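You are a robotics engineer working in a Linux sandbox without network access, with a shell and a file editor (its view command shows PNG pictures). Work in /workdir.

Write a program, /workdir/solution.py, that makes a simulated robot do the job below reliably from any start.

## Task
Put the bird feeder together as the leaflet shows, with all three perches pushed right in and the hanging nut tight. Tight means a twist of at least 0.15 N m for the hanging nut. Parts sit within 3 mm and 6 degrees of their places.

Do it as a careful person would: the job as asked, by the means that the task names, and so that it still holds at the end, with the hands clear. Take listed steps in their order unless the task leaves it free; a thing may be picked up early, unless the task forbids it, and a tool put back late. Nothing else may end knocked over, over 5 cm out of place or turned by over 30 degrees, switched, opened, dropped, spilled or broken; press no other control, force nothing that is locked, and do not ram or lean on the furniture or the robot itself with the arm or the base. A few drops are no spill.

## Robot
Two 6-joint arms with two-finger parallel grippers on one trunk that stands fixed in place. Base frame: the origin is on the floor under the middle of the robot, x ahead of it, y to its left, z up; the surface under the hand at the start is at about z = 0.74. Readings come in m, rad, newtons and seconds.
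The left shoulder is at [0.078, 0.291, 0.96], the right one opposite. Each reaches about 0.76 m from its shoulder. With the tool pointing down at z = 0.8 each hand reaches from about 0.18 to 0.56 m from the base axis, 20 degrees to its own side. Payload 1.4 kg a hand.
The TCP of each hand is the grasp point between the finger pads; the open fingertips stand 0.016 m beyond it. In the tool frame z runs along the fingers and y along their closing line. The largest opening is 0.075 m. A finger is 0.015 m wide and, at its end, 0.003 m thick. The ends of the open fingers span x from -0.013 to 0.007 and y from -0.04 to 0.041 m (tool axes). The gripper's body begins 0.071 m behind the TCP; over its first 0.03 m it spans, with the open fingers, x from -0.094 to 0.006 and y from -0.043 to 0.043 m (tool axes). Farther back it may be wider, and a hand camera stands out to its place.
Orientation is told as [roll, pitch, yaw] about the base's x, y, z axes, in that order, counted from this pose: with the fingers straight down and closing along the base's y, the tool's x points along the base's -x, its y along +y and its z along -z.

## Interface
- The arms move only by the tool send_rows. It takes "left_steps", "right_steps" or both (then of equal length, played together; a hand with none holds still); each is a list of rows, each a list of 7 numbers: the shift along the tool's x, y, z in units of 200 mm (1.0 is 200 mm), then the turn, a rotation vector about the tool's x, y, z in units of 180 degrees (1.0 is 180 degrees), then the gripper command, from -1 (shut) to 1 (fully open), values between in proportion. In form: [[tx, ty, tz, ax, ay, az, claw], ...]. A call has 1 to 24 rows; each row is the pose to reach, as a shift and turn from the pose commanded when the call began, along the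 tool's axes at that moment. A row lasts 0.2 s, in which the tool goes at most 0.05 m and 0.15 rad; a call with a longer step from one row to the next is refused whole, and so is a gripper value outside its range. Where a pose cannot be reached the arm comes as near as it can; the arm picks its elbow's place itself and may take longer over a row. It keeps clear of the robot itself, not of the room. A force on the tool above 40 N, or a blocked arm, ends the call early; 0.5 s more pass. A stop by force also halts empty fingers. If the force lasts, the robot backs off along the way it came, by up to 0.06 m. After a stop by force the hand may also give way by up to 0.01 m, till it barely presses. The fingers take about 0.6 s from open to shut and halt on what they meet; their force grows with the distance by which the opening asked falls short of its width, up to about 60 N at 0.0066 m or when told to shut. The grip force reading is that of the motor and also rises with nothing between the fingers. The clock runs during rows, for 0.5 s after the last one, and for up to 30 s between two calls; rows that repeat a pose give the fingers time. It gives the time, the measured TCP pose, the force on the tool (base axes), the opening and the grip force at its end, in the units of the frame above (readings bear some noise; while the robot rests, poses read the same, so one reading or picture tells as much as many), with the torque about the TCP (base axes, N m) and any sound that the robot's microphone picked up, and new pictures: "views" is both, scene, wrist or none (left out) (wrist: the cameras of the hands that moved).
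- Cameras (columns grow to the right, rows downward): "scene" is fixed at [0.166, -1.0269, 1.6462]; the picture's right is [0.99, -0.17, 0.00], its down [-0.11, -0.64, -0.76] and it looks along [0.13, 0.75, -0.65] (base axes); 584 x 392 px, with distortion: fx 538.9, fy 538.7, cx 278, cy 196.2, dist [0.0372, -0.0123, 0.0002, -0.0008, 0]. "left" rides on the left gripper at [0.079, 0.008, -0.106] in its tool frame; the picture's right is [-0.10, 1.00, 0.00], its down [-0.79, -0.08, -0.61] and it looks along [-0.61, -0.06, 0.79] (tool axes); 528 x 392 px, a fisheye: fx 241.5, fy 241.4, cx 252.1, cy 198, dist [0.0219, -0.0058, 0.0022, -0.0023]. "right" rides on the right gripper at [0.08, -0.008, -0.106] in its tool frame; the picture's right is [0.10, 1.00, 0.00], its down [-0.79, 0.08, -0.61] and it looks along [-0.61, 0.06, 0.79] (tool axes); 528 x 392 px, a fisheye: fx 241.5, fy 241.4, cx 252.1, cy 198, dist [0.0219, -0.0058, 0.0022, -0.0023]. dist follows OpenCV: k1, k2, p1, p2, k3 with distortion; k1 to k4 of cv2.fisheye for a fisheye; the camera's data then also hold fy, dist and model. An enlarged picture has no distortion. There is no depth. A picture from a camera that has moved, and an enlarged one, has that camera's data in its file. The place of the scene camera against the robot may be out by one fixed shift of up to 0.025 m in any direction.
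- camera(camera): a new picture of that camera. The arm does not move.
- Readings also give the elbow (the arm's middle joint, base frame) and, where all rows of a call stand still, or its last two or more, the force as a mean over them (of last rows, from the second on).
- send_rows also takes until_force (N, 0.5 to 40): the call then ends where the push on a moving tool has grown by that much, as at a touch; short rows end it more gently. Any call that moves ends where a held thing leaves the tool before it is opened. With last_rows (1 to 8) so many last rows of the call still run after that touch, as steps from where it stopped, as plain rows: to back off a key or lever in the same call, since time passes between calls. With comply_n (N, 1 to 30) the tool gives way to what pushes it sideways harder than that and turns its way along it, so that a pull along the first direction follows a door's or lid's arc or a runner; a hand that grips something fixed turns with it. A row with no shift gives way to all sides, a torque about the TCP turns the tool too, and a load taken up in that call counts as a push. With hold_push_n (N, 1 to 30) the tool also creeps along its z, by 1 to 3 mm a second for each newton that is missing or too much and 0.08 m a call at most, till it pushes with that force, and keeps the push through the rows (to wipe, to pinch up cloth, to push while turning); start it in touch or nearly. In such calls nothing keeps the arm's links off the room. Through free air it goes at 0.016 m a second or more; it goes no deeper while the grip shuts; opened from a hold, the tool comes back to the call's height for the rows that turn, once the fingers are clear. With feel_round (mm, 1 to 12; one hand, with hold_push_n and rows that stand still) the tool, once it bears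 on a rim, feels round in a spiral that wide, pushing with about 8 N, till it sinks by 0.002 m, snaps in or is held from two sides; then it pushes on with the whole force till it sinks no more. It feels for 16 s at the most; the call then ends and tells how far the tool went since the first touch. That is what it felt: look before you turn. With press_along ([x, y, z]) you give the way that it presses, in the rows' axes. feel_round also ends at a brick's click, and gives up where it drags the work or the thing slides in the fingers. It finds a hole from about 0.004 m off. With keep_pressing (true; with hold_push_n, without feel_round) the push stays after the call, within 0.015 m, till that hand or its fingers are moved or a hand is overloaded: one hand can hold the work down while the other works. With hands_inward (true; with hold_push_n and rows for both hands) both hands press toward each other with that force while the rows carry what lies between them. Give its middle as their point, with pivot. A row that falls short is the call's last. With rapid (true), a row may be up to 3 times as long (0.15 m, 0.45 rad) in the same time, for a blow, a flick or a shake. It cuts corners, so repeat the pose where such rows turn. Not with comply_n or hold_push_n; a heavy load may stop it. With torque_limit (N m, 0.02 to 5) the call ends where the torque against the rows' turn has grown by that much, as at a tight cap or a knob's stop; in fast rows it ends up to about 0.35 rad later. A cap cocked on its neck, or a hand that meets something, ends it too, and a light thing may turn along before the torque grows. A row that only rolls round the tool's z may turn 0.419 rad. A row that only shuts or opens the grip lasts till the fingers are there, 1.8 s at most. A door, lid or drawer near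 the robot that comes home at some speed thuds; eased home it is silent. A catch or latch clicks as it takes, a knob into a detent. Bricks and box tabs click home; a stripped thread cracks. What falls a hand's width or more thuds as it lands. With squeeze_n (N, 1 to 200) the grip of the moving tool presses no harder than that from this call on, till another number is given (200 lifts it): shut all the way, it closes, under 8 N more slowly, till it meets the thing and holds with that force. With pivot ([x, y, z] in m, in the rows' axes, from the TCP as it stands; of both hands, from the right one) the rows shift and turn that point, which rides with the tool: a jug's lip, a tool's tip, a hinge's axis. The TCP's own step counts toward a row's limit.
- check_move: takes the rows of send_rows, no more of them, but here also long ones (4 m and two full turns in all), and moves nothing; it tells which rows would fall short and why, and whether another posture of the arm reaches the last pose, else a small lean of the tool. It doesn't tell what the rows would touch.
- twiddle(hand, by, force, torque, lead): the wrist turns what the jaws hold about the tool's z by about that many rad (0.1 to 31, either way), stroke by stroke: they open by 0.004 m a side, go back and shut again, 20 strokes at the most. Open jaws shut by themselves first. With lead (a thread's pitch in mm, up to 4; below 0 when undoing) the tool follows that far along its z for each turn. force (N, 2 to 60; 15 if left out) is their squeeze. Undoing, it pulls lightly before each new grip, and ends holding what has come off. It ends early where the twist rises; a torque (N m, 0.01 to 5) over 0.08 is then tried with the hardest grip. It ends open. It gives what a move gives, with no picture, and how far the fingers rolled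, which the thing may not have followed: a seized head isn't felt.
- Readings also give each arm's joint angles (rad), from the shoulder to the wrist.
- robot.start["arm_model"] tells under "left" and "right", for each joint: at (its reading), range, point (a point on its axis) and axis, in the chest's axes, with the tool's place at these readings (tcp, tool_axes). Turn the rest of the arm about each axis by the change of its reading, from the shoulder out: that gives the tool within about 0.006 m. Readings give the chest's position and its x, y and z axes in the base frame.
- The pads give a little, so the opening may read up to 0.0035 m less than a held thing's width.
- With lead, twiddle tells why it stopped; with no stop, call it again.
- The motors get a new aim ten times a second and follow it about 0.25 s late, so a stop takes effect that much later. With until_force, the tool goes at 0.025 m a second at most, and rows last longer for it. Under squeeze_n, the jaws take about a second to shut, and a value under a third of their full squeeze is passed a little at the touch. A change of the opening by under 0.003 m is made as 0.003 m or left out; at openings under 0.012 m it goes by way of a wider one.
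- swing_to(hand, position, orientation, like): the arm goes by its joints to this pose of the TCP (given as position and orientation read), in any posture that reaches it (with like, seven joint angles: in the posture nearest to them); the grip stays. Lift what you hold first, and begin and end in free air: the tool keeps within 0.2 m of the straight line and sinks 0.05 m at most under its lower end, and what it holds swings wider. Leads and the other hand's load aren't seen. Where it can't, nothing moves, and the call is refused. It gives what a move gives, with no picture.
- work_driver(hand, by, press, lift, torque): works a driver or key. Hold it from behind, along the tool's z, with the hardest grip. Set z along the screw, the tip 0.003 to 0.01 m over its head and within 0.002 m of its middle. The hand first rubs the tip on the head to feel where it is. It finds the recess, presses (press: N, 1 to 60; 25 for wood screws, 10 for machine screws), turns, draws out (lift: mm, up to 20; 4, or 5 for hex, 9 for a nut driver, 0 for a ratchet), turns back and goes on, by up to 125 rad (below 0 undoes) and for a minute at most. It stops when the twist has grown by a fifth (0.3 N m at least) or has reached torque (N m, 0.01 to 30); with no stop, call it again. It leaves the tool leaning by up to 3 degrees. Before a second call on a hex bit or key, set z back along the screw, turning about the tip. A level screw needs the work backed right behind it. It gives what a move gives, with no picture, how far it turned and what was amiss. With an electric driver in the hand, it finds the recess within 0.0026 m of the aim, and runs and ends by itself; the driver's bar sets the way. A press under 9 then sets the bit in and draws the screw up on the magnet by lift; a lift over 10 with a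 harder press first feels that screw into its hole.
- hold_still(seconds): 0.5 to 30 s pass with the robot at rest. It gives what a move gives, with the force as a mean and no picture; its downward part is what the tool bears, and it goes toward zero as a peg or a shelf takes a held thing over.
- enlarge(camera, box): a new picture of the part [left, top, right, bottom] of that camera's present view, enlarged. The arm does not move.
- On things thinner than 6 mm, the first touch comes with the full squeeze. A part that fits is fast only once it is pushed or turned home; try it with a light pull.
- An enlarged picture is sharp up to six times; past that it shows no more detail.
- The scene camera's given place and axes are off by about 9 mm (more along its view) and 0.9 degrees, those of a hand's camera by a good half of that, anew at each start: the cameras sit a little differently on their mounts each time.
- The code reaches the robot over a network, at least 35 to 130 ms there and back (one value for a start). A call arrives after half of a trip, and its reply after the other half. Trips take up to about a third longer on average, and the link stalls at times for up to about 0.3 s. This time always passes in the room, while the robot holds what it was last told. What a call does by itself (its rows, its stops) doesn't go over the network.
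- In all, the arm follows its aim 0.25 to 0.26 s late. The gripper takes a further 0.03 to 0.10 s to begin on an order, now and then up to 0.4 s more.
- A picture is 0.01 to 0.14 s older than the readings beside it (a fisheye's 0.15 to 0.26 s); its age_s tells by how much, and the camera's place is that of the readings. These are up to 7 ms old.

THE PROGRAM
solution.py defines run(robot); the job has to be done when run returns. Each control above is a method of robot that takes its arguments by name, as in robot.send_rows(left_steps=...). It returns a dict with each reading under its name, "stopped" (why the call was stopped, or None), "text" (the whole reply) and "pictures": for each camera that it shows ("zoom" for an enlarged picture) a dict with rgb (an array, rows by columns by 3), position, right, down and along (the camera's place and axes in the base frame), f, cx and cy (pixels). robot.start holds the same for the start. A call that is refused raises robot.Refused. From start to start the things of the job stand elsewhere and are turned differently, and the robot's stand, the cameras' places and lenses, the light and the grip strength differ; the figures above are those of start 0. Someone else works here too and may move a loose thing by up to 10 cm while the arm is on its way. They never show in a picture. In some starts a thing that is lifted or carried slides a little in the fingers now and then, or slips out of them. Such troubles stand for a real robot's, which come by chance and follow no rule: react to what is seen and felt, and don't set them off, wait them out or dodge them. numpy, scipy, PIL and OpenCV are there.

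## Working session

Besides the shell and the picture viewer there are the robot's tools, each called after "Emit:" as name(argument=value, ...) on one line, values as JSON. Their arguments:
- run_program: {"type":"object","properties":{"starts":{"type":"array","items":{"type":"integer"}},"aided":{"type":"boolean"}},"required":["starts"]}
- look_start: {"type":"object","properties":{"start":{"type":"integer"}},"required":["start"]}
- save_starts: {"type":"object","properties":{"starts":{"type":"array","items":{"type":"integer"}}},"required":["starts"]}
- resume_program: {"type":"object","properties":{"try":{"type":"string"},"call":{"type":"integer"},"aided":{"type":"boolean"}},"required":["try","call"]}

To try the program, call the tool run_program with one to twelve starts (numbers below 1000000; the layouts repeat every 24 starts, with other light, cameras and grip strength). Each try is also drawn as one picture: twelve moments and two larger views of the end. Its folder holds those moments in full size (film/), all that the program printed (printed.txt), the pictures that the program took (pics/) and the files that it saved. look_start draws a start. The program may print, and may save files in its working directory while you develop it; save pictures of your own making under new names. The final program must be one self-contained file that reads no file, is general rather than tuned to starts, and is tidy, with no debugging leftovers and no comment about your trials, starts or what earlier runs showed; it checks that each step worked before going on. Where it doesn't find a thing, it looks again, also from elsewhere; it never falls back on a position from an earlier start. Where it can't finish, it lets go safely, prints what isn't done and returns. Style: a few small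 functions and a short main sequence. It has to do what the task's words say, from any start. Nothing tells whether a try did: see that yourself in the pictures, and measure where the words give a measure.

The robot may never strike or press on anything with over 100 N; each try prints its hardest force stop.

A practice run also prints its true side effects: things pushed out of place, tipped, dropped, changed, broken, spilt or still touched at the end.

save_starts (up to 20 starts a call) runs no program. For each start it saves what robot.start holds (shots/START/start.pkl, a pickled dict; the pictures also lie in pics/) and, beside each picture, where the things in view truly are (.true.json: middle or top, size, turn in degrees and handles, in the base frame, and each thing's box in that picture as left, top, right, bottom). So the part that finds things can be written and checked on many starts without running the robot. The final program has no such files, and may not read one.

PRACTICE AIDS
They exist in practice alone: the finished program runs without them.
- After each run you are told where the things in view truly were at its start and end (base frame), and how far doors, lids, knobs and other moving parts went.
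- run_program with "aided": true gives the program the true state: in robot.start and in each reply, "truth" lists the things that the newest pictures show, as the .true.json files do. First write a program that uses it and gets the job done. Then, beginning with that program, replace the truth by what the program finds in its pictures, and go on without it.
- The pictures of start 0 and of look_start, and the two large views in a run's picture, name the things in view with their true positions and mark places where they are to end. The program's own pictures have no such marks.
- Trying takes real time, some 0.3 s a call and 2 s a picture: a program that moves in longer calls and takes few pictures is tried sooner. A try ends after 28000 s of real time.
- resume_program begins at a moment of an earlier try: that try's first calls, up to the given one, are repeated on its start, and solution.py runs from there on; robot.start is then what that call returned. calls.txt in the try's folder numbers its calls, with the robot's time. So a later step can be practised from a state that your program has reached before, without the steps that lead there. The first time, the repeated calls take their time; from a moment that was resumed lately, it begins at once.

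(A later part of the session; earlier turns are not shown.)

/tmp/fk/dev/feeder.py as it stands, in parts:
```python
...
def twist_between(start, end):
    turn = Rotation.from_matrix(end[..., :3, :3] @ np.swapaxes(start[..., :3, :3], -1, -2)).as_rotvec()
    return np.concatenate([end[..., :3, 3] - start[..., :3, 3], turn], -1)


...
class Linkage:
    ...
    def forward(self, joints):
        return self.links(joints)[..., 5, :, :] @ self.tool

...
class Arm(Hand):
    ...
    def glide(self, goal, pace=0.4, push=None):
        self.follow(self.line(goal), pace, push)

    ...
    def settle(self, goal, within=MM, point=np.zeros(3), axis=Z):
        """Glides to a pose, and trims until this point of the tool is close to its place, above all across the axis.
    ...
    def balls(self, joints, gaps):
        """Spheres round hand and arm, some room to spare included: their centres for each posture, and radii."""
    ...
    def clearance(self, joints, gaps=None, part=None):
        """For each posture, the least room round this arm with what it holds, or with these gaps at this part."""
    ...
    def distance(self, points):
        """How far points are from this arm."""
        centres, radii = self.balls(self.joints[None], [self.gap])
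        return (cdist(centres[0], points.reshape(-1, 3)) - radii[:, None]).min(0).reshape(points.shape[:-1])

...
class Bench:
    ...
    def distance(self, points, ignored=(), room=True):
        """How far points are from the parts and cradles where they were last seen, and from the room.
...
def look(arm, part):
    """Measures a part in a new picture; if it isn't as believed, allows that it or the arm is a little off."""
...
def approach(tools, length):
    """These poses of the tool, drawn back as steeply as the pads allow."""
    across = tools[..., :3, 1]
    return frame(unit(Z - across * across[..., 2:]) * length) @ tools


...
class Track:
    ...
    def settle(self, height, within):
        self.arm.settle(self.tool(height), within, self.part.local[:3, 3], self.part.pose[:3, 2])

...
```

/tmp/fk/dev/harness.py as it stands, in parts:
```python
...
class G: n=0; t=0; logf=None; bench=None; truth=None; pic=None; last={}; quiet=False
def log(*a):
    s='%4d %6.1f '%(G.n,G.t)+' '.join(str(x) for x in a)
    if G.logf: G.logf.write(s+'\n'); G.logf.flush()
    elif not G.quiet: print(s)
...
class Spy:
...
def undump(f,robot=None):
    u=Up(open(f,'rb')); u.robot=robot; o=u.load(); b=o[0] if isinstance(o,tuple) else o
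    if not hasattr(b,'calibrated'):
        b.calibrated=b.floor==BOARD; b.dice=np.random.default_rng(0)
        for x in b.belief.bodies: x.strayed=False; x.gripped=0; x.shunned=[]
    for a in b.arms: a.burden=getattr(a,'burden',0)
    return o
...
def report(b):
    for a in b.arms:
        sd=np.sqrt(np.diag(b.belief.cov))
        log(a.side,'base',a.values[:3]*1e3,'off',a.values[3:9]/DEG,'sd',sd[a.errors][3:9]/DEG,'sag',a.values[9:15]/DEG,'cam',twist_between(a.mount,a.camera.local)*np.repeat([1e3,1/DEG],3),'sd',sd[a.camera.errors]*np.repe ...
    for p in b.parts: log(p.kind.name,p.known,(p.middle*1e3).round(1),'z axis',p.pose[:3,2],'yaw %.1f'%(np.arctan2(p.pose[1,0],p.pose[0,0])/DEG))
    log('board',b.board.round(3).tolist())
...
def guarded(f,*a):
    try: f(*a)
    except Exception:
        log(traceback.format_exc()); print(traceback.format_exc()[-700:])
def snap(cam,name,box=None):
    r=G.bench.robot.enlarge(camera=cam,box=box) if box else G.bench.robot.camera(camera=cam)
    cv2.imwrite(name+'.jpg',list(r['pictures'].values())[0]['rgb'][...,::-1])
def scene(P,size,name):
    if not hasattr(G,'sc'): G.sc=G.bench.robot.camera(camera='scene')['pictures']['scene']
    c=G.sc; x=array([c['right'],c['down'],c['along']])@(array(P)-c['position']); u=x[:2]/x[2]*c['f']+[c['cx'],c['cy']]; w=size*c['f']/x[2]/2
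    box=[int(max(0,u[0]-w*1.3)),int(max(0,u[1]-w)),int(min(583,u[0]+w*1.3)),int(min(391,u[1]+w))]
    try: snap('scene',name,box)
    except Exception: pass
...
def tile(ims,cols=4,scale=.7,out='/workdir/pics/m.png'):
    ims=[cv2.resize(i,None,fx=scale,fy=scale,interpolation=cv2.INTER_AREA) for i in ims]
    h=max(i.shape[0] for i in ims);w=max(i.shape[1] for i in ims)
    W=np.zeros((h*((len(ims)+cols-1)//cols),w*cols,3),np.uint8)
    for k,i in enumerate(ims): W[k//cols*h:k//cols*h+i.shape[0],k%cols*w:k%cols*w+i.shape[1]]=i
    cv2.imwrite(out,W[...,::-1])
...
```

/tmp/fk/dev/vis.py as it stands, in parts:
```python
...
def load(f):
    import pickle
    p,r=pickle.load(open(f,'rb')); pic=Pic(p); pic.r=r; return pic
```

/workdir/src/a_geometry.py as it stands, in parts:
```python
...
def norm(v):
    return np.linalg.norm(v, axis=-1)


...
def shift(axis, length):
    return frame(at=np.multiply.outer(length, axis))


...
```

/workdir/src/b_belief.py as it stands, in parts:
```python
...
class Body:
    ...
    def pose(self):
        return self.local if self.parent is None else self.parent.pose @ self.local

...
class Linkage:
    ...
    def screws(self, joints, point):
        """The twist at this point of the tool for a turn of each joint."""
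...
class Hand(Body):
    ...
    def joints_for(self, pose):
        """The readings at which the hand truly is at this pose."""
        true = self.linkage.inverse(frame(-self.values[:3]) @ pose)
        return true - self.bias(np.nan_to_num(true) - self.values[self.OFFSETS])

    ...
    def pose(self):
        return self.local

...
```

View /workdir/pics/m.png

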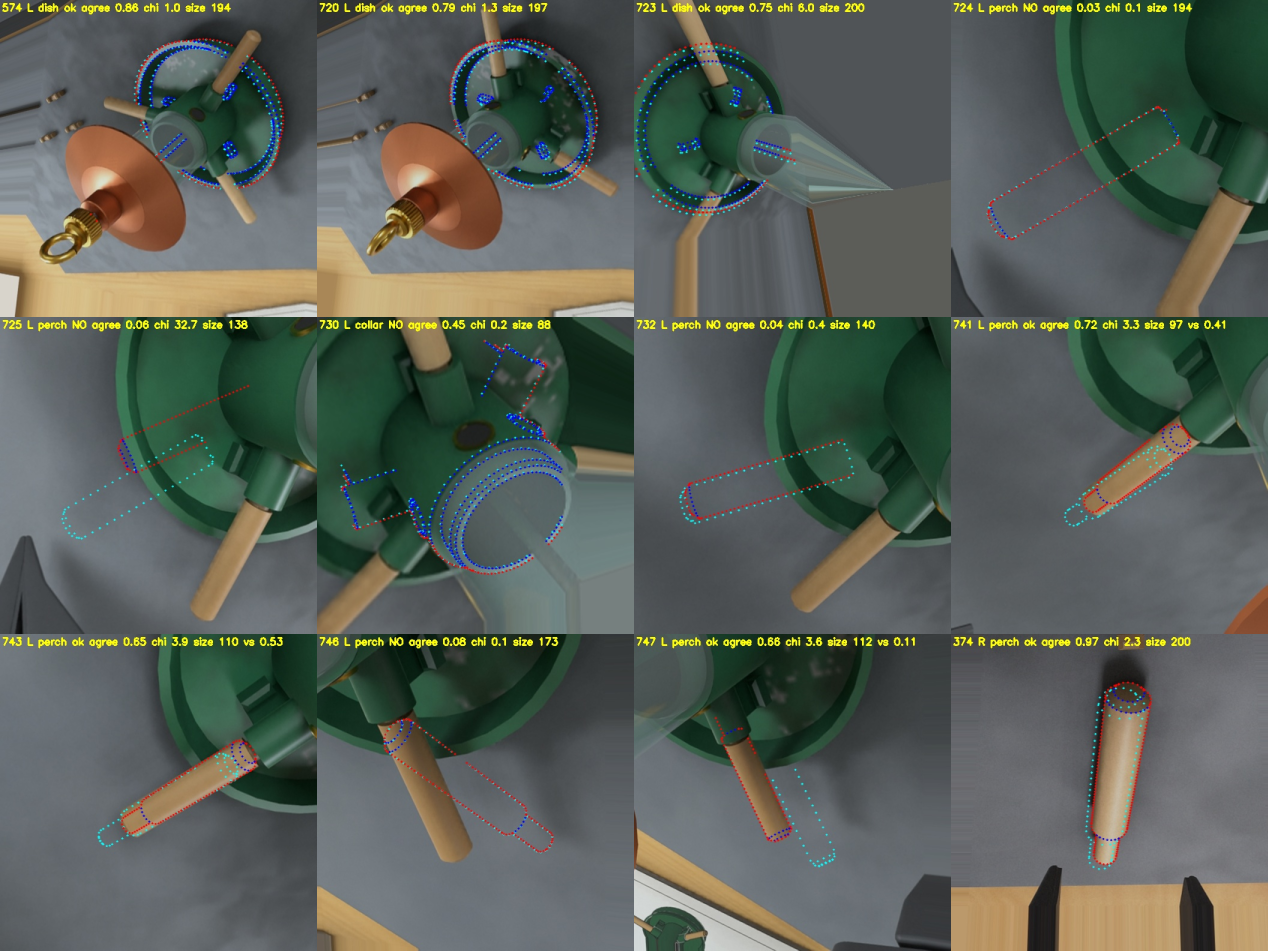

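```bash
cd /workdir; for r in 076_start43 076_start59 077_start61 078_start44; do echo $r; n=$(grep 'MARK s9' runs/$r/log.txt | awk '{print $1}'); awk -v n=$n '$1>=n && $1<=n+9' runs/$r/log.txt | grep ' see ' | cut -c1-110 | head -4; done; cat > /tmp/t.py <<'E'
import sys,glob; sys.path.insert(0,'/workdir/dev')
from harness import *
b,side,i,ref,a=undump('runs/078_start63/m/0376.pkl'); arm=b.right; p=b.belief.bodies[i]
print(arm.joints,arm.pose,p.middle,p.pose[:3,2],arm.gap)
for d in (0,.01,.02):
  P=shift(Z,-d)@arm.pose; j=arm.joints_for(P); c,r=arm.balls(j[None],[arm.gap]); c=c[0]
  room=b.distance(c,[p])-r; k=np.argsort(room)[:6]; print(d,j,[(int(x),(c[x]*1e3).round().tolist(),round(r[x]*1e3),round(room[x]*1e3,1)) for x in k])
  pl=norm(c-np.clip(c,*b.PLATFORM))-r; k=pl.argmin(); print('   platform',k,c[k],r[k],pl[k],arm.clearance(j[None],None,p))
print(np.linalg.svd(arm.linkage.screws(arm.joints,0*Z))[1])
E
python3 /tmp/t.py | cut -c1-330; grep -n 'LUGS\|CRADLES\|^ROD\|^TIPS\|SOCKETS\|PALM_BALLS\|FINGER_BALLS' -A2 src/a_geometry.py src/b_belief.py | cut -c1-190 | head -60; ls runs/078_start63/film
```

```text
076_start43
 658 1067.8 see L dish ok agree 0.85 chi 1.5 size 200 [-1.3 -0.1  0.7 -0.   0.   3.6] 0.5s
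 661 1075.2 see L dish ok agree 0.59 chi 2.7 size 92 [-1.9 -0.1 -1.   0.1  0.2 -0.1] 0.3s
 662 1075.2 see L perch ok agree 0.88 chi 1.0 size 200 [ 0.4 -0.3 -0.4 -0.2  0.1 -0.1] 0.2s
076_start59
 756 1330.5 see L dish ok agree 0.88 chi 3.3 size 200 [-1.3  1.   0.4  0.   0.1  6.5] 0.3s
 760 1339.9 see L dish ok agree 0.72 chi 1.8 size 200 [-0.5  1.2 -0.2  0.   0.1  0.2] 0.3s
 761 1339.9 see L perch NO agree 0.23 chi 28.1 size 200 [ 0.1  1.4  0.1  0.7  1.5 -3.5] 0.2s
 762 1339.9 see L perch ok agree 0.92 chi 1.2 size 185 [ 0.4  3.8  0.6 -0.1 -1.  -4. ] 0.2s
077_start61
 778 1329.7 see R dish ok agree 0.81 chi 3.2 size 200 [-2.  -2.2  1.1 -0.1 -0.  -1.5] 0.4s
 781 1336.7 see L dish ok agree 0.72 chi 6.3 size 200 [-3.1 -0.1 -1.1  0.1  0.2 -0.4] 0.3s
 782 1336.7 see L perch ok agree 0.92 chi 2.9 size 158 [-0.2 -1.3 -0.  -0.2  0.4  0. ] 0.2s
078_start44
 698 1234.2 see L dish ok agree 0.76 chi 10.4 size 200 [-1.7  3.2 -1.1  0.3  0.1 -7.8] 0.7s
 701 1243.8 see R dish ok agree 0.59 chi 5.4 size 199 [-2.6  0.1 -1.3 -0.2  0.3  0.1] 0.6s
 702 1243.8 see R perch ok agree 0.87 chi 2.5 size 171 [-0.2  1.1 -0.6  0.   0.2  0.4] 0.3s
[0.09 0.07 2.64 0.59 2.01 1.77] [[ 0.13  0.99 -0.06  0.23]
 [ 0.89 -0.14 -0.43 -0.31]
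 [-0.44  0.   -0.9   0.79]
 [ 0.    0.    0.    1.  ]] [ 0.23 -0.33  0.76] [ 0.14  0.99 -0.02] 0.0294
0 [0.09 0.07 2.64 0.59 2.01 1.77] [(34, [200.0, -338.0, 861.0], 15, np.float64(17.0)), (33, [197.0, -357.0, 877.0], 13, np.float64(20.1)), (35, [203.0, -315.0, 850.0], 15, np.float64(20.1)), (43, [209.0, -284.0, 869.0], 20, np.float64(21.8)), (24, [216.0, -315.0, 773.0], 3, np.float64(22.0)), (10, [249.0, -319.0, 773.0], 3, np.f
   platform 34 [ 0.2  -0.34  0.86] 0.015 0.01697998659203119 [0.02]
0.01 [0.09 0.12 2.66 0.53 2.01 1.77] [(24, [216.0, -315.0, 763.0], 3, np.float64(12.0)), (10, [249.0, -319.0, 763.0], 3, np.float64(12.1)), (23, [215.0, -322.0, 766.0], 3, np.float64(15.5)), (9, [248.0, -327.0, 766.0], 3, np.float64(15.6)), (33, [197.0, -357.0, 867.0], 13, np.float64(16.7)), (34, [200.0, -338.0, 851.0], 15, np.f
   platform 33 [ 0.2  -0.36  0.87] 0.013000000000000001 0.016709142746410485 [0.01]
0.02 [0.09 0.17 2.67 0.48 2.01 1.77] [(24, [216.0, -315.0, 753.0], 3, np.float64(2.0)), (10, [249.0, -319.0, 753.0], 3, np.float64(2.1)), (23, [215.0, -322.0, 756.0], 3, np.float64(5.5)), (9, [248.0, -327.0, 756.0], 3, np.float64(5.6)), (26, [216.0, -311.0, 762.0], 4, np.float64(10.5)), (12, [249.0, -316.0, 762.0], 4, np.float64
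   platform 33 [ 0.2  -0.36  0.86] 0.013000000000000001 0.016197546640538 [0.]
[1.88 1.33 1.01 0.2  0.14 0.11]
src/a_geometry.py:237:SOCKETS, PORTS = (THIRDS @ shift(Z, height * MM) @ LYING for height in (24, 41))
src/a_geometry.py-238-EYE = shift(Z, 27.6 * MM) @ LYING
src/a_geometry.py-239-
--
src/a_geometry.py:250:              + [Lathe([(0, 24), (7.9, 24), (7.9, 48), (5.5, 48), (4, 46.5), (4, 29), (0, 29)], s) for s in SOCKETS]
src/a_geometry.py-251-              + [Lathe([(0, 26), (7, 26), (7, 28.7), (5.5, 28.7), (5.5, 28.4), (0, 28.4)], port) for port in PORTS]
src/a_geometry.py-252-              + [Hull(box((25, 43.8), (-2.6, 2.6), (0, 20)), third) for third in THIRDS],
src/a_geometry.py:253:              [(28, 0, 50), (24, 50, 59)] + [(8, 27, 48, s) for s in SOCKETS], (0, 1.36, 0.06),
src/a_geometry.py-254-              falls=(0, -30, -90, 180), period=2 * pi / 3)
src/a_geometry.py-255-PERCH = Kind("perch", [Lathe([(0, 0), (2.8, 0), (4, 1.2), (4, 18), (6, 18), (6, 72), (4, 74), (0, 74)])],
--
src/a_geometry.py:266:CRADLES = Kind("cradles", [], [(11, z, z + 6, shift(X, 9 * MM)) for z in (20, 60.5)], (0, 0, 0))
src/a_geometry.py:267:LUGS = Kind("lugs", DISH.solids[2:], [(44, 13.5, 21)], (0, 0, 0), period=DISH.period)
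src/a_geometry.py:268:ROD = Kind("rod", [Lathe([(0, -41), (2.95, -41), (2.95, -1), (1.9, 0), (0, 0)])], [(3, -40, 0)], (0, 0, 0), cut=-0.04)
src/a_geometry.py:269:TIPS = Kind("fingertips",
src/a_geometry.py-270-            [Hull(box((6, -6), (s * 37.5, s * 39.8), (16,)) + box((6,), (s * 37.5, s * 44.9), (-11.4,))
src/a_geometry.py-271-                  + box((-26.9,), (s * 37.5, s * 39.8), (-11.4,))) for s in (1, -1)],
--
src/a_geometry.py:281:FINGER_BALLS = array([(-4, 2, 13, 3), (4, 2, 13, 3), (-7, 2, 3, 4), (3, 2, 3, 4), (-14, 4, -9, 6), (1, 4, -9, 6),
src/a_geometry.py-282-                      (-23, 6, -22, 9), (-2, 6, -22, 9), (-37, 10, -38, 12), (-5, 10, -38, 12), (-82, 14, -62, 13),
src/a_geometry.py-283-                      (-57, 14, -56, 15), (-32, 14, -56, 15), (-8, 14, -58, 15)]) * MM
src/a_geometry.py:284:PALM_BALLS = array([(x, y, -87, 18) for x in (-77, -44, -11) for y in (-27, 0, 27)]
src/a_geometry.py-285-                   + [(-44, 0, -125, 33), (-44, 0, -166, 42), (0, 0, -128, 8), (20, 0, -125, 8), (40, 0, -122, 8),
src/a_geometry.py-286-                      (58, 0, -119, 8), (85, 0, -114, 25)]) * MM
00_0s.png
01_53s.png
02_108s.png
03_163s.png
04_250s.png
05_418s.png
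06_575s.png
07_740s.png
08_865s.png
09_1002s.png
10_1238s.png
11_1357s.png
```

```bash
cd /workdir; grep -A12 'left base' runs/078_start63/log.txt | cut -c1-200 | head -13; python3 - <<'E'
import sys,glob; sys.path.insert(0,'/workdir/dev')
from harness import *
b,side,i,ref,a=undump('runs/078_start63/m/0376.pkl'); report(b)
print(b.right.pose[:3,3], b.right.linkage.forward(b.right.joints)[:3,3], b.right.linkage.points)
E
ls runs/078_start63/pics | awk -F_ '$1>=60 && $1<=400' | grep -v json | grep -v zoom | head -30
```

```text
  72  111.3 left base [ 7.42 -0.1  -1.52] off [-0.35 -0.55  0.03  1.48  0.65 -2.02] sd [0.45 0.27 0.47 0.32 0.09 0.33] sag [ 0.    0.81 -0.03  2.83  4.16  0.  ] cam [ 2.9   2.54 -1.34 -0.28  0.41  0.0
  72  111.3 right base [-7.48  0.1   0.88] off [ 0.1  -0.42 -0.11 -3.22  0.08  2.75] sd [0.46 0.48 0.51 0.38 0.15 0.36] sag [ 0.    2.04  1.29  3.1   3.38 -0.  ] cam [-2.43 -2.1   3.9   0.24  0.11  0.
  72  111.3 dish True [312.5  55.1 840. ] z axis [0. 0. 1.] yaw 1.3
  72  111.3 roof True [ 382.6 -229.8  765.5] z axis [0. 0. 1.] yaw 0.0
  72  111.3 collar True [264.2 397.7 778.5] z axis [0. 0. 1.] yaw -73.0
  72  111.3 cone True [351.4 199.6 762.5] z axis [0. 0. 1.] yaw -0.0
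  72  111.3 tube True [378.5 410.1 788.7] z axis [0.06 0.02 1.  ] yaw 20.0
  72  111.3 perch True [ 264.5 -153.2  759.6] z axis [-1.   -0.   -0.02] yaw 0.3
  72  111.3 perch True [ 266.8 -272.3  760.3] z axis [-1.   -0.01 -0.03] yaw 1.1
  72  111.3 perch True [ 265.6 -212.6  759.8] z axis [-1.   -0.01 -0.02] yaw 0.8
  72  111.3 nut True [ 425.4 -370.5  756.9] z axis [ 0.28  0.89 -0.36] yaw -108.8
  72  111.3 board [[0.15, -0.398], [0.49, 0.442]]
  72  111.3 MARK s0 call 72
   0    0.0 left base [ 5.32  1.48 -1.8 ] off [-0.35 -0.98  0.27  1.22  0.51 -1.94] sd [0.34 0.18 0.2  0.13 0.05 0.23] sag [ 0.    1.86 -0.27  5.43  6.32 -0.  ] cam [ 2.93  2.63 -1.6  -0.27  0.56  0.14] sd [0.19 0.46 0.37 0.05 0.05 0.23]
   0    0.0 right base [-9.89  1.41  2.52] off [ 0.02 -0.94 -0.37 -3.26  0.    2.76] sd [0.35 0.36 0.35 0.18 0.11 0.31] sag [ 0.    3.8   2.37  3.85  3.51 -0.  ] cam [-2.26 -2.45  3.72  0.12  0.09  0.39] sd [0.31 0.57 0.51 0.09 0.09 0.27]
   0    0.0 dish True [309.   56.1 840.1] z axis [0. 0. 1.] yaw 2.1
   0    0.0 roof True [ 380.9 -227.   765.5] z axis [0. 0. 1.] yaw -0.0
   0    0.0 collar True [308.5  56.1 791.8] z axis [ 0. -0.  1.] yaw 121.5
   0    0.0 cone True [308.2  56.1 776.2] z axis [0. 0. 1.] yaw -57.9
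   0    0.0 tube True [375.4 410.8 788. ] z axis [0.05 0.02 1.  ] yaw 20.0
   0    0.0 perch True [376.   58.7 784.1] z axis [ 1.    0.05 -0.08] yaw -177.9
   0    0.0 perch True [ 231.2 -332.   756.7] z axis [ 0.14  0.99 -0.02] yaw -97.7
   0    0.0 perch True [273.2 113.2 785. ] z axis [-0.53  0.85 -0.06] yaw -61.5
   0    0.0 nut True [ 423.6 -368.5  756.8] z axis [ 0.29  0.89 -0.35] yaw -104.6
   0    0.0 board [[0.15, -0.398], [0.49, 0.442]]
[ 0.23 -0.31  0.79] [ 0.23 -0.32  0.78] [[ 0.06 -0.3   0.92]
 [ 0.07 -0.29  0.96]
 [ 0.12 -0.24  1.22]
 [ 0.31 -0.07  1.25]
 [ 0.34 -0.04  1.17]
 [ 0.31 -0.07  1.14]]
065_right.png
067_right.png
068_scene.png
070_left.png
084_right.png
091_scene.png
141_scene.png
197_scene.png
239_left.png
245_left.png
298_scene.png
383_scene.png
```

```bash
cd /workdir; cat > /tmp/t.py <<'E'
import sys,glob; sys.path.insert(0,'/workdir/dev')
from harness import *
b,side,i,ref,a=undump('runs/078_start63/m/0376.pkl'); arm=b.right
f='runs/078_start63/pics/383_scene'
d=json.load(open(f+'.json')); im=cv2.imread(f+'.png'); K=2.4; im=cv2.resize(im,None,fx=K,fy=K,interpolation=cv2.INTER_CUBIC)
R=array([d['right'],d['down'],d['along']])
def px(P):
    x=(array(P)-d['position'])@R.T; return (x[...,:2]/x[...,2:]*d['f']+[d['cx'],d['cy']])*K
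lo,hi=b.PLATFORM
for z in (lo[2],hi[2]):
    cv2.polylines(im,[px([(lo[0],lo[1],z),(hi[0],lo[1],z),(hi[0],hi[1],z),(lo[0],hi[1],z)]).astype(int)],True,(0,255,255),1)
j=arm.joints_for(shift(Z,-.02)@arm.pose); c,r=arm.balls(j[None],[arm.gap])
for p,q in zip(c[0],r): cv2.circle(im,tuple(px(p).astype(int).tolist()),int(q*d['f']*K/((p-d['position'])@R[2])),(0,0,255),1)
cv2.imwrite('pics/m.png',im)
E
python3 /tmp/t.py
```

```text
(no output)
```

View /workdir/pics/m.png

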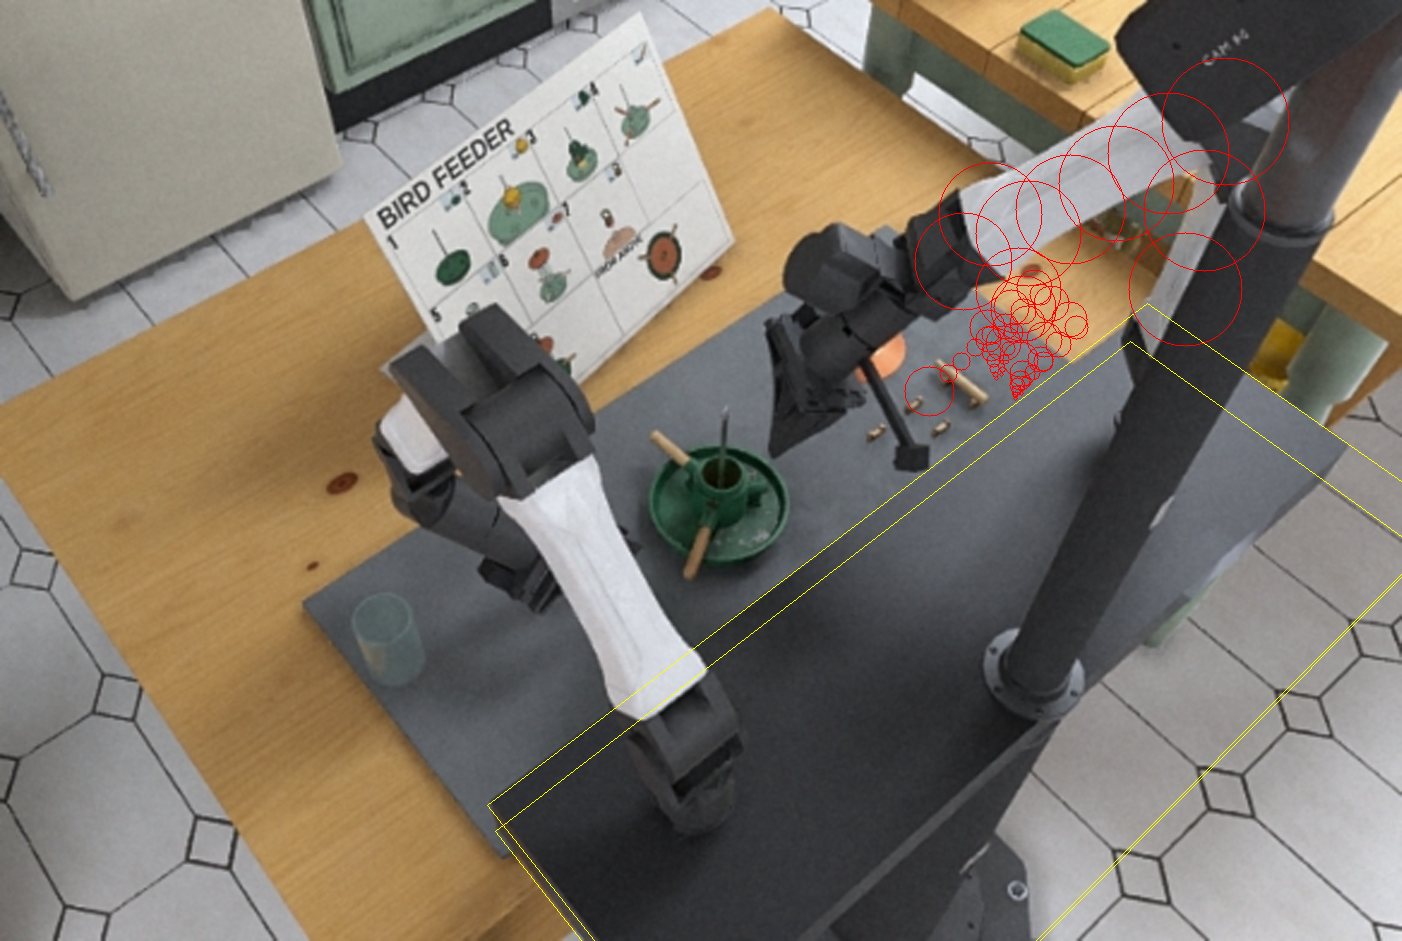

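```bash
cd /workdir; cat > solution.py <<'E'
import sys; sys.path.insert(0,'/workdir/dev')
import full
from full import *
def run(robot):
    os.makedirs('m',exist_ok=True); G.logf=open('log.txt','w')
    b,side,i,ref,a=undump('/workdir/runs/078_start63/m/0376.pkl',Spy(robot)); G.bench=b; arm=b.right; p=b.belief.bodies[i]
    look(arm,p)
    def rd(tag):
        r=G.reply; log(tag,r['right_force'],r['right_wrist_torque'],r['right_position'],r['right_joint angles'],'aim-j',((arm.aim-arm.joints)*1e3).round())
    holds=GRIPS[PERCH].turns[:,None]@GRIPS[PERCH].poses; T=(p.pose@holds).reshape(-1,4,4)
    goal=T[norm(twist_between(approach(T,.02),arm.pose)*[1,1,1,.1,.1,.1]).argmin()]
    log(twist_between(arm.pose,goal)*U, arm.friction)
    def go():
        for d in (.016,.012,.008,.004,0):
            try: arm.glide(approach(goal,d))
            finally: rd(d)
        snap('right','w'); scene(arm.pose[:3,3]+.06*Z,.3,'s')
        arm.glide(approach(goal,.02)); rd('up')
        try: arm.settle(goal,1.3*MM)
        finally: rd('settle'); log(G.reply['text'][-900:])
    guarded(go)
E
```

```text
(no output)
```

Emit:
resume_program(try="078_start63", call=376, aided=true)

```text
start 63: the program ran to its end; ended at 671 s after 13 calls; force stops 0; side effects: bf board is still touched; picture: runs/079_start63/film.png
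truly, at the start (base frame, m): feeder dish middle [0.308, 0.05, 0.84], turned -149.0 degrees; seed cone middle [0.349, 0.195, 0.762], turned 143.0 degrees; port collar middle [0.255, 0.396, 0.778], turned -104.0 degrees; perch middle [0.261, -0.15, 0.763], turned -90.0 degrees; perch middle [0.261, -0.21, 0.763], turned -90.0 degrees; perch middle [0.262, -0.27, 0.763], turned -90.0 degrees; seed tube middle [0.377, 0.405, 0.791], turned 144.0 degrees; feeder roof middle [0.38, -0.227, 0.765], turned -166.0 degrees; hanging nut middle [0.42, -0.369, 0.758], turned 162.0 degrees; bird feeder parts board middle [0.328, 0.021, 0.751], turned -90.0 degrees; bird feeder leaflet middle [0.653, -0.008, 0.873], turned -79.0 degrees
truly, at the end (base frame, m): feeder dish middle [0.308, 0.05, 0.84], turned -149.0 degrees; seed cone middle [0.307, 0.05, 0.776], turned 85.0 degrees; port collar middle [0.316, 0.05, 0.792], turned 91.0 degrees; perch middle [0.376, 0.052, 0.785], turned -93.0 degrees; perch middle [0.273, 0.107, 0.785], turned -151.0 degrees; perch middle [0.228, -0.335, 0.755], turned 171.0 degrees; seed tube middle [0.377, 0.405, 0.791], turned 144.0 degrees; feeder roof middle [0.38, -0.227, 0.765], turned -166.0 degrees; hanging nut middle [0.42, -0.369, 0.758], turned 162.0 degrees; bird feeder parts board middle [0.328, 0.02, 0.751], turned -90.0 degrees; sponge middle [0.485, -0.655, 0.896]
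```

```bash
cd /workdir; cut -c1-230 runs/079*/log.txt | head -24; python3 - <<'E'
import sys,glob; sys.path.insert(0,'/workdir/dev')
from harness import *
d=glob.glob('runs/079*')[0]
tile([cv2.imread(d+'/'+n+'.jpg')[...,::-1] for n in 'ws'],2,1.2)
E
```

```text
   1    0.0 see R perch ok agree 0.96 chi 1.7 size 200 [ 0.5  0.7 -0.2  0.2 -0.  -0.1] 0.2s
   1    0.0 [  1.48   0.13 -20.83  -0.02   0.16   0.05] [0.   0.01 0.01 0.01 0.01 0.01]
   2  661.8 0.016 [-0.2, -1.2, 0.8] [0.03, 0.04, -0.01] [0.2234, -0.3182, 0.7775] [0.087, 0.112, 0.0, 2.644, 0.569, 2.014, 1.768] aim-j [ 1.  1. -6. -3.  4. -3.]
   3  662.8 0.012 [0.9, 0.2, -0.3] [-0.01, 0.01, 0.02] [0.2242, -0.318, 0.7732] [0.087, 0.134, 0.0, 2.649, 0.543, 2.014, 1.773] aim-j [ 1. -2.  5. -1. -7.  5.]
   4  663.8 0.008 [-0.5, -0.1, 1.2] [0.0, 0.01, -0.03] [0.2237, -0.3181, 0.7694] [0.086, 0.145, 0.0, 2.658, 0.515, 2.012, 1.766] aim-j [ 1.  3.  1.  1. -7. -4.]
   5  664.8 0.004 [-1.6, 0.1, 5.9] [-0.04, -0.12, 0.01] [0.2234, -0.3182, 0.7664] [0.086, 0.166, 0.0, 2.656, 0.506, 2.012, 1.77] aim-j [ 3.  3.  2. -5. -7.  7.]
   6  665.8    force r [-1.2, 1.0, 14.3] [-0.01, -0.23, 0.02]
   6  665.8 0 [-1.2, 1.0, 14.3] [-0.01, -0.23, 0.02] [0.2235, -0.3181, 0.7663] [0.087, 0.166, 0.0, 2.656, 0.504, 2.012, 1.77] aim-j [ 3. 10.  6. -5. -7.  7.]
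  10  667.6 up [0.2, 1.2, -1.0] [-0.04, -0.01, 0.03] [0.2287, -0.3172, 0.7789] [0.089, 0.101, 0.0, 2.642, 0.56, 2.012, 1.778] aim-j [  2. -10.  -6.   5.  -7.  -1.]
  12  670.2    force r [-2.4, 2.9, 17.8] [-0.02, -0.29, 0.01]
  13  671.2    force r [-3.7, 2.7, 24.4] [0.0, -0.49, -0.01]
  13  671.2 settle [-3.7, 2.7, 24.4] [0.0, -0.49, -0.01] [0.2249, -0.318, 0.766] [0.094, 0.168, 0.0, 2.656, 0.499, 2.021, 1.77] aim-j [-4. 11.  6. -6.  1. -1.]
  13  671.2 time: 671.2
left_position: [0.303, 0.3264, 1.0043]
left_orientation: [-0.016, -0.087, 0.037]
left_force: [0.8, 0.3, -0.3]
left_wrist_torque: [-0.02, 0.0, 0.02]
left_finger_gap: 0.0306
left_gripper_force: 0.0
left_joint angles: [-0.11, -0.014, 0.0, 1.731, 1.337, 1.548, -0.073]
left_elbow: [0.076, 0.3021, 1.2241]
right_position: [0.2249, -0.318, 0.766]
right_orientation: [-0.105, -0.471, -1.609]
right_force: [-3.7, 2.7, 24.4]
```

View /workdir/pics/m.png

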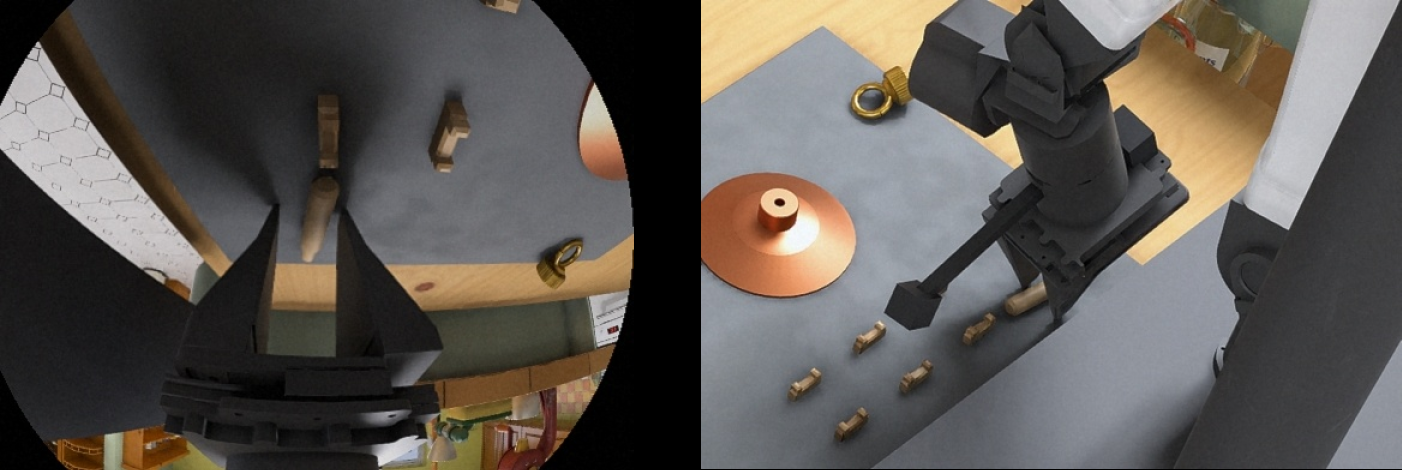

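```bash
cd /workdir; sed -n 196,286p src/a_geometry.py; cut -c1-330 /tmp/fk/a.txt
```

```text
def box(xs, ys, zs):
    return [(x, y, z) for x in xs for y in ys for z in zs]


def first_hit(solids, pose, eye, rays):
    eye, rays = apply(inv(pose), eye), rays @ pose[:3, :3]
    return np.min([solid.hit(eye, rays) for solid in solids], 0)


class Kind:
    """What is known of a part: its drawing, cylinders round it, how its colour stands out from grey,
    its pose at rest, the tilts at which it may lie after a fall, the turn after which it repeats,
    and the height at which its drawing is cut off."""

    def __init__(self, name, solids, bulk, colour, rest=SAME, falls=(), period=0.0, clear=False, cut=-1.0):
        self.name, self.solids, self.colour, self.bulk = name, solids, array(colour), [cylinder(*c) for c in bulk]
        self.rest, self.falls, self.period, self.clear, self.cut = rest, array(falls) * DEG, period, clear, cut
        self.skin = np.concatenate([cylinder_points(*c[:4]) for c in self.bulk])
        self.middle = (self.skin.min(0) + self.skin.max(0)) / 2 * Z
        self.radius = norm(self.skin - self.middle).max()

    def lying(self, tilt):
        """The pose at this tilt in which it touches the ground below its middle."""
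        pose = spin(Y, tilt) @ frame(-self.middle)
        outline = np.vstack([solid.edges(X, 2 * MM)[0] for solid in self.solids])
        return shift(Z, -apply(pose, outline)[:, 2].min()) @ pose


def cylinder(radius, low, high, pose=SAME, bore=-1000):
    return pose, radius * MM, low * MM, high * MM, bore * MM


def cylinder_points(pose, radius, low, high):
    t = angles(int(radius / 0.003) + 4)
    heights = np.linspace(low, high, int((high - low) / 0.02) + 2)
    return apply(pose, array([(radius * np.cos(a), radius * np.sin(a), z) for a in t for z in heights]))


THIRDS = spin(Z, angles(3))
LYING = spin(Y, pi / 2)
FLOOR, ROD_TOP = 13.5 * MM, 182 * MM
SOCKETS, PORTS = (THIRDS @ shift(Z, height * MM) @ LYING for height in (24, 41))
EYE = shift(Z, 27.6 * MM) @ LYING

DISH = Kind("dish",
            [Lathe([(0, 0), (65.5, 0), (68.4, 24.2), (72.8, 24.2), (72.8, 24.3), (68.4, 24.3), (62.7, 13.5), (0, 13.5)]),
             Lathe([(0, 13.5), (3, 13.5), (3, 180.8), (1.8, 182), (0, 182)])]
            + [Hull(box((31, 43.7), (s * 3.6, s * 8.5), (13.5, 19.2)) + box((31, 43.7), (s * 5.5,), (20.8,)), third)
               for third in THIRDS for s in (1, -1)],
            [(73, 0, 13), (73, 13, 22, SAME, 62), (3, 13, 182)], (0, 1.12, 0.1), period=2 * pi / 3)
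CONE = Kind("cone", [Lathe([(3.6, 0), (19, 0), (19, 12), (6.5, 27), (3.6, 27)])],
            [(19, 0, 14), (13, 14, 27)], (0, -0.53, 2.27), falls=(0, 90, 130, 180))
COLLAR = Kind("collar",
              [Lathe([(20.4, 0), (28, 0), (28, 50), (23.8, 50), (23.8, 57), (22.8, 59), (20.3, 59)])]
              + [Lathe([(0, 24), (7.9, 24), (7.9, 48), (5.5, 48), (4, 46.5), (4, 29), (0, 29)], s) for s in SOCKETS]
              + [Lathe([(0, 26), (7, 26), (7, 28.7), (5.5, 28.7), (5.5, 28.4), (0, 28.4)], port) for port in PORTS]
              + [Hull(box((25, 43.8), (-2.6, 2.6), (0, 20)), third) for third in THIRDS],
              [(28, 0, 50), (24, 50, 59)] + [(8, 27, 48, s) for s in SOCKETS], (0, 1.36, 0.06),
              falls=(0, -30, -90, 180), period=2 * pi / 3)
PERCH = Kind("perch", [Lathe([(0, 0), (2.8, 0), (4, 1.2), (4, 18), (6, 18), (6, 72), (4, 74), (0, 74)])],
             [(6, 0, 74)], (0.8, -0.45, 0.69), shift(Z, 14 * MM) @ LYING @ shift(Z, -37 * MM), (90, 72, 108), 2 * pi)
TUBE = Kind("tube", [Lathe([(24.4, 0), (27.3, 0), (27.3, 85), (24.4, 85)])], [(27.5, 0, 85)], (0, 0.19, -0.04),
            falls=(0, 90), clear=True)
ROOF = Kind("roof", [Lathe([(3.4, 0), (55, 0), (55, 1.9), (28.8, 13), (12.6, 18), (12.6, 32.7), (3.4, 32.7)])],
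            [(55, 0, 6), (42, 6, 13), (28, 13, 18), (13, 18, 33)], (0, -1.37, 1.41), falls=(0, 25, 144, 180))
NUT = Kind("nut",
           [Lathe([(3.2, 0), (12, 0), (12.9, 1), (12.9, 11), (12, 12), (8.85, 12), (8.85, 14), (7.1, 16), (3.2, 16)]),
            Lathe(np.c_[11.85 + 2.55 * np.cos(angles(16)), 2.55 * np.sin(angles(16))], EYE)],
           [(13, 0, 14), (14.5, -2.6, 2.6, EYE)], (0, -0.55, 1.34),
           shift(Z, 9 * MM) @ spin(Y, 110 * DEG) @ shift(Z, -21 * MM), (110, 0), 2 * pi)
CRADLES = Kind("cradles", [], [(11, z, z + 6, shift(X, 9 * MM)) for z in (20, 60.5)], (0, 0, 0))
LUGS = Kind("lugs", DISH.solids[2:], [(44, 13.5, 21)], (0, 0, 0), period=DISH.period)
ROD = Kind("rod", [Lathe([(0, -41), (2.95, -41), (2.95, -1), (1.9, 0), (0, 0)])], [(3, -40, 0)], (0, 0, 0), cut=-0.04)
TIPS = Kind("fingertips",
            [Hull(box((6, -6), (s * 37.5, s * 39.8), (16,)) + box((6,), (s * 37.5, s * 44.9), (-11.4,))
                  + box((-26.9,), (s * 37.5, s * 39.8), (-11.4,))) for s in (1, -1)],
            [(18, -46, 46, spin(X, pi / 2))], (-1, 0, 0), cut=-0.011)

# The hand, drawn a little too large for what it hides, and as spheres (x, y, z, radius) for what it may touch.
FINGER = [Hull(box((-10, 9), (-1, 4), (18,)) + box((-44, 9), (-1, 17), (-32,))),
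          Hull(box((-44, 9), (0, 17), (-32,)) + box((-96, 9), (0, 31), (-58, -72)))]
FINGERS = {1: FINGER, -1: [Hull(box((-10, 9), (1, -4), (18,)) + box((-44, 9), (1, -17), (-32,))),
                           Hull(box((-44, 9), (0, -17), (-32,)) + box((-96, 9), (0, -31), (-58, -72)))]}
PALM = [Hull(box((-96, 9), (-46, 46), (-68, -100))), Hull(box((-78, -10), (-34, 34), (-100, -210))),
        Hull(box((62, 106), (-24, 24), (-112, -134)))]
FINGER_BALLS = array([(-4, 2, 13, 3), (4, 2, 13, 3), (-7, 2, 3, 4), (3, 2, 3, 4), (-14, 4, -9, 6), (1, 4, -9, 6),
                      (-23, 6, -22, 9), (-2, 6, -22, 9), (-37, 10, -38, 12), (-5, 10, -38, 12), (-82, 14, -62, 13),
                      (-57, 14, -56, 15), (-32, 14, -56, 15), (-8, 14, -58, 15)]) * MM
PALM_BALLS = array([(x, y, -87, 18) for x in (-77, -44, -11) for y in (-27, 0, 27)]
                   + [(-44, 0, -125, 33), (-44, 0, -166, 42), (0, 0, -128, 8), (20, 0, -125, 8), (40, 0, -122, 8),
                      (58, 0, -119, 8), (85, 0, -114, 25)]) * MM
15 con:L0.41 col:L0.42 per:R0.18 [dish>0.30,0.08] per:R0.21(51s) [dish>0.37,0.21] per:R0.21 tub:L1.00 roo:L0.69 nut:R0.45 turn:0.92 | 321 calls 80s
17 con:L0.41 col:L0.65 per:R0.21 [dish>0.38,-0.01] per:R0.21(42s) [dish>0.38,0.07] [perc>0.35,-0.09] per:L0.72(62s) tub:L1.00 roo:R0.71 nut:R0.41 turn:0.78 | 339 calls 128s
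20 con:L0.39 col:L0.43 [perc>0.33,-0.05] per:L0.36(217s) [perc>0.45,-0.01] per:L0.66(151s) [dish>0.32,0.06] [perc>0.31,-0.08] per:L0.80(27s) tub:L1.00 roo:R0.71 nut:R0.36 turn:0.65 | 347 calls 411s
8 con:L0.32 col:L0.22 per:L0.25 per:R0.25 [dish>0.43,0.06] per:R0.25 tub:L1.00 [dish>0.31,0.14] roo:L0.75(23s) [nut>0.50,-0.17] nut:R0.41 turn:0.72 | 340 calls 54s
0 con:L0.41 col:L0.68 per:R0.25 [dish>0.35,0.15] per:R0.25(20s) [dish>0.39,0.08] per:R0.25 tub:L1.00 roo:R0.71 [nut>0.37,-0.14] nut:R0.41 turn:0.67 | 342 calls 52s
1 con:L0.36 col:L0.34 per:R0.25 per:L0.19 [dish>0.31,0.22] per:R0.25 tub:L1.00 roo:L0.73 nut:R0.39 turn:0.97 | 317 calls 23s
2 con:L0.41 col:L0.49 per:R0.45 per:L0.26 [dish>0.45,-0.02] per:R0.46 tub:L1.00 [dish>0.35,-0.05] roo:R0.75(23s) nut:R0.37 turn:0.88 | 323 calls 46s
3 con:L0.35 [dish>0.41,0.20] col:L0.53 per:L0.45 per:R0.45 [dish>0.36,0.20] per:R0.45 tub:L1.00 roo:L0.69 [nut>0.52,-0.20] nut:R0.41 turn:0.71 | 344 calls 37s
4 con:L0.28 col:L0.47 per:R0.25 per:L0.20 [dish>0.40,0.16] per:R0.25 tub:R1.00 roo:L0.69 nut:R0.43 turn:0.72 | 308 calls 21s
5 [cone>0.36,-0.08] con:R0.32(31s) col:L0.45 per:R0.20 per:R0.25 [dish>0.41,0.16] per:R0.25 tub:L1.00 roo:L0.69 nut:R0.42 turn:0.67 | 324 calls 52s
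6 con:R0.41 [dish>0.34,0.24] col:L0.67 per:R0.38 per:L0.17 [dish>0.41,0.02] per:R0.46 tub:L1.00 [dish>0.32,-0.09] roo:R0.75(21s) [nut>0.29,0.08] nut:L0.36 turn:0.70 | 350 calls 67s
7 con:R0.28 col:L0.23 per:R0.45 [dish>0.41,0.00] per:R0.46 [dish>0.42,0.14] per:R0.46 tub:L1.00 roo:R0.69 [nut>0.56,-0.37] nut:R0.42 turn:0.81 | 340 calls 46s
9 con:L0.37 col:L0.59 per:R0.25 per:L0.22 [dish>0.33,0.07] per:R0.20 tub:L1.00 roo:R0.71 nut:R0.35 turn:0.58 | 304 calls 20s
10 con:L0.41 col:L0.60 per:R0.23 [dish>0.42,0.25] per:R0.21(23s) per:R0.21 tub:L1.00 roo:L0.69 nut:R0.45 turn:0.73 | 315 calls 33s
11 [cone>0.22,0.23] con:L0.37 col:L0.29 per:L0.21 per:R0.20 [dish>0.29,0.20] per:L0.21 tub:L1.00 roo:R0.69 nut:R0.38 turn:0.84 | 331 calls 24s
12 [cone>0.25,-0.06] con:R0.41 col:L0.39 per:R0.27 per:L0.17 [dish>0.34,-0.01] per:R0.25 tub:L1.00 roo:R0.75 [nut>0.44,-0.28] nut:R0.41 turn:0.82 | 339 calls 32s
13 con:R0.36 [dish>0.38,0.06] col:L0.52 per:R0.46 [dish>0.42,0.18] per:R0.46(22s) [dish>0.42,0.15] per:R0.46 tub:L1.00 [dish>0.38,-0.02] roo:R0.71 [nut>0.53,-0.21] nut:R0.41 turn:0.53 | 367 calls 74s
14 [tube>0.35,0.09] con:L0.24 col:L0.41 per:R0.45 per:L0.34 [dish>0.46,0.09] per:R0.45 tub:L1.00 [dish>0.37,0.05] roo:R0.71 nut:R0.22 turn:0.68 | 336 calls 39s
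16 con:L0.38 col:L0.55 per:R0.20 [dish>0.42,0.14] per:R0.20(21s) per:R0.20 tub:L1.00 roo:L0.71 [nut>0.38,-0.04] nut:L0.41 turn:0.25 | 319 calls 41s
```

```bash
cd /workdir; sed -n 1,58p src/b_belief.py
```

```text
# ---------------------------------------------------------------- what is believed

class Body:
    """Something with a pose, kept in its parent's frame, and with six errors in the filter."""
    size = 6

    def __init__(self, belief, parent=None, local=SAME):
        self.belief, self.parent, self.local = belief, parent, local
        self.errors = belief.add(self)

    @property
    def pose(self):
        return self.local if self.parent is None else self.parent.pose @ self.local

    def jacobian(self):
        """The twist of this body for each error in the filter."""
        result = np.zeros((6, len(self.belief.cov)))
        result[:, self.errors] = np.eye(6)
        if self.parent is None:
            return result
        offset = self.pose[:3, 3] - self.parent.pose[:3, 3]
        return both(self.parent.pose) @ result + lever(offset) @ self.parent.jacobian()

    def seen_from(self, other):
        return self.jacobian() - lever(self.pose[:3, 3] - other.pose[:3, 3]) @ other.jacobian()

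    def correct(self, change):
        self.local = nudge(self.local, change)

    def place(self, parent, local, doubt, pivot=None):
        """Forgets what was known, and takes this pose with this covariance."""
        self.parent, self.local = parent, local
        self.belief.cov[self.errors] = self.belief.cov[:, self.errors] = 0
        self.loosen(doubt, pivot)

    def loosen(self, doubt, pivot=None):
        """Adds a covariance, which may be given about a pivot: a pose in the parent's frame."""
        change = np.eye(self.size) if pivot is None else lever(self.local[:3, 3] - pivot[:3, 3]) @ both(pivot)
        self.belief.cov[self.errors, self.errors] += change @ doubt @ change.T

    def attach(self, parent):
        """Lets the body ride on another, or on nothing, from now on, from where it is."""
        change = np.eye(len(self.belief.cov))
        change[self.errors] = both(parent.pose).T @ self.seen_from(parent) if parent else self.jacobian()
        self.belief.cov = change @ self.belief.cov @ change.T
        self.parent, self.local = parent, inv(parent.pose) @ self.pose if parent else self.pose


class Belief:
    """An extended Kalman filter over the errors of all bodies."""

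    def __init__(self):
        self.bodies, self.cov = [], np.zeros((0, 0))

    def add(self, body):
        self.bodies.append(body)
```

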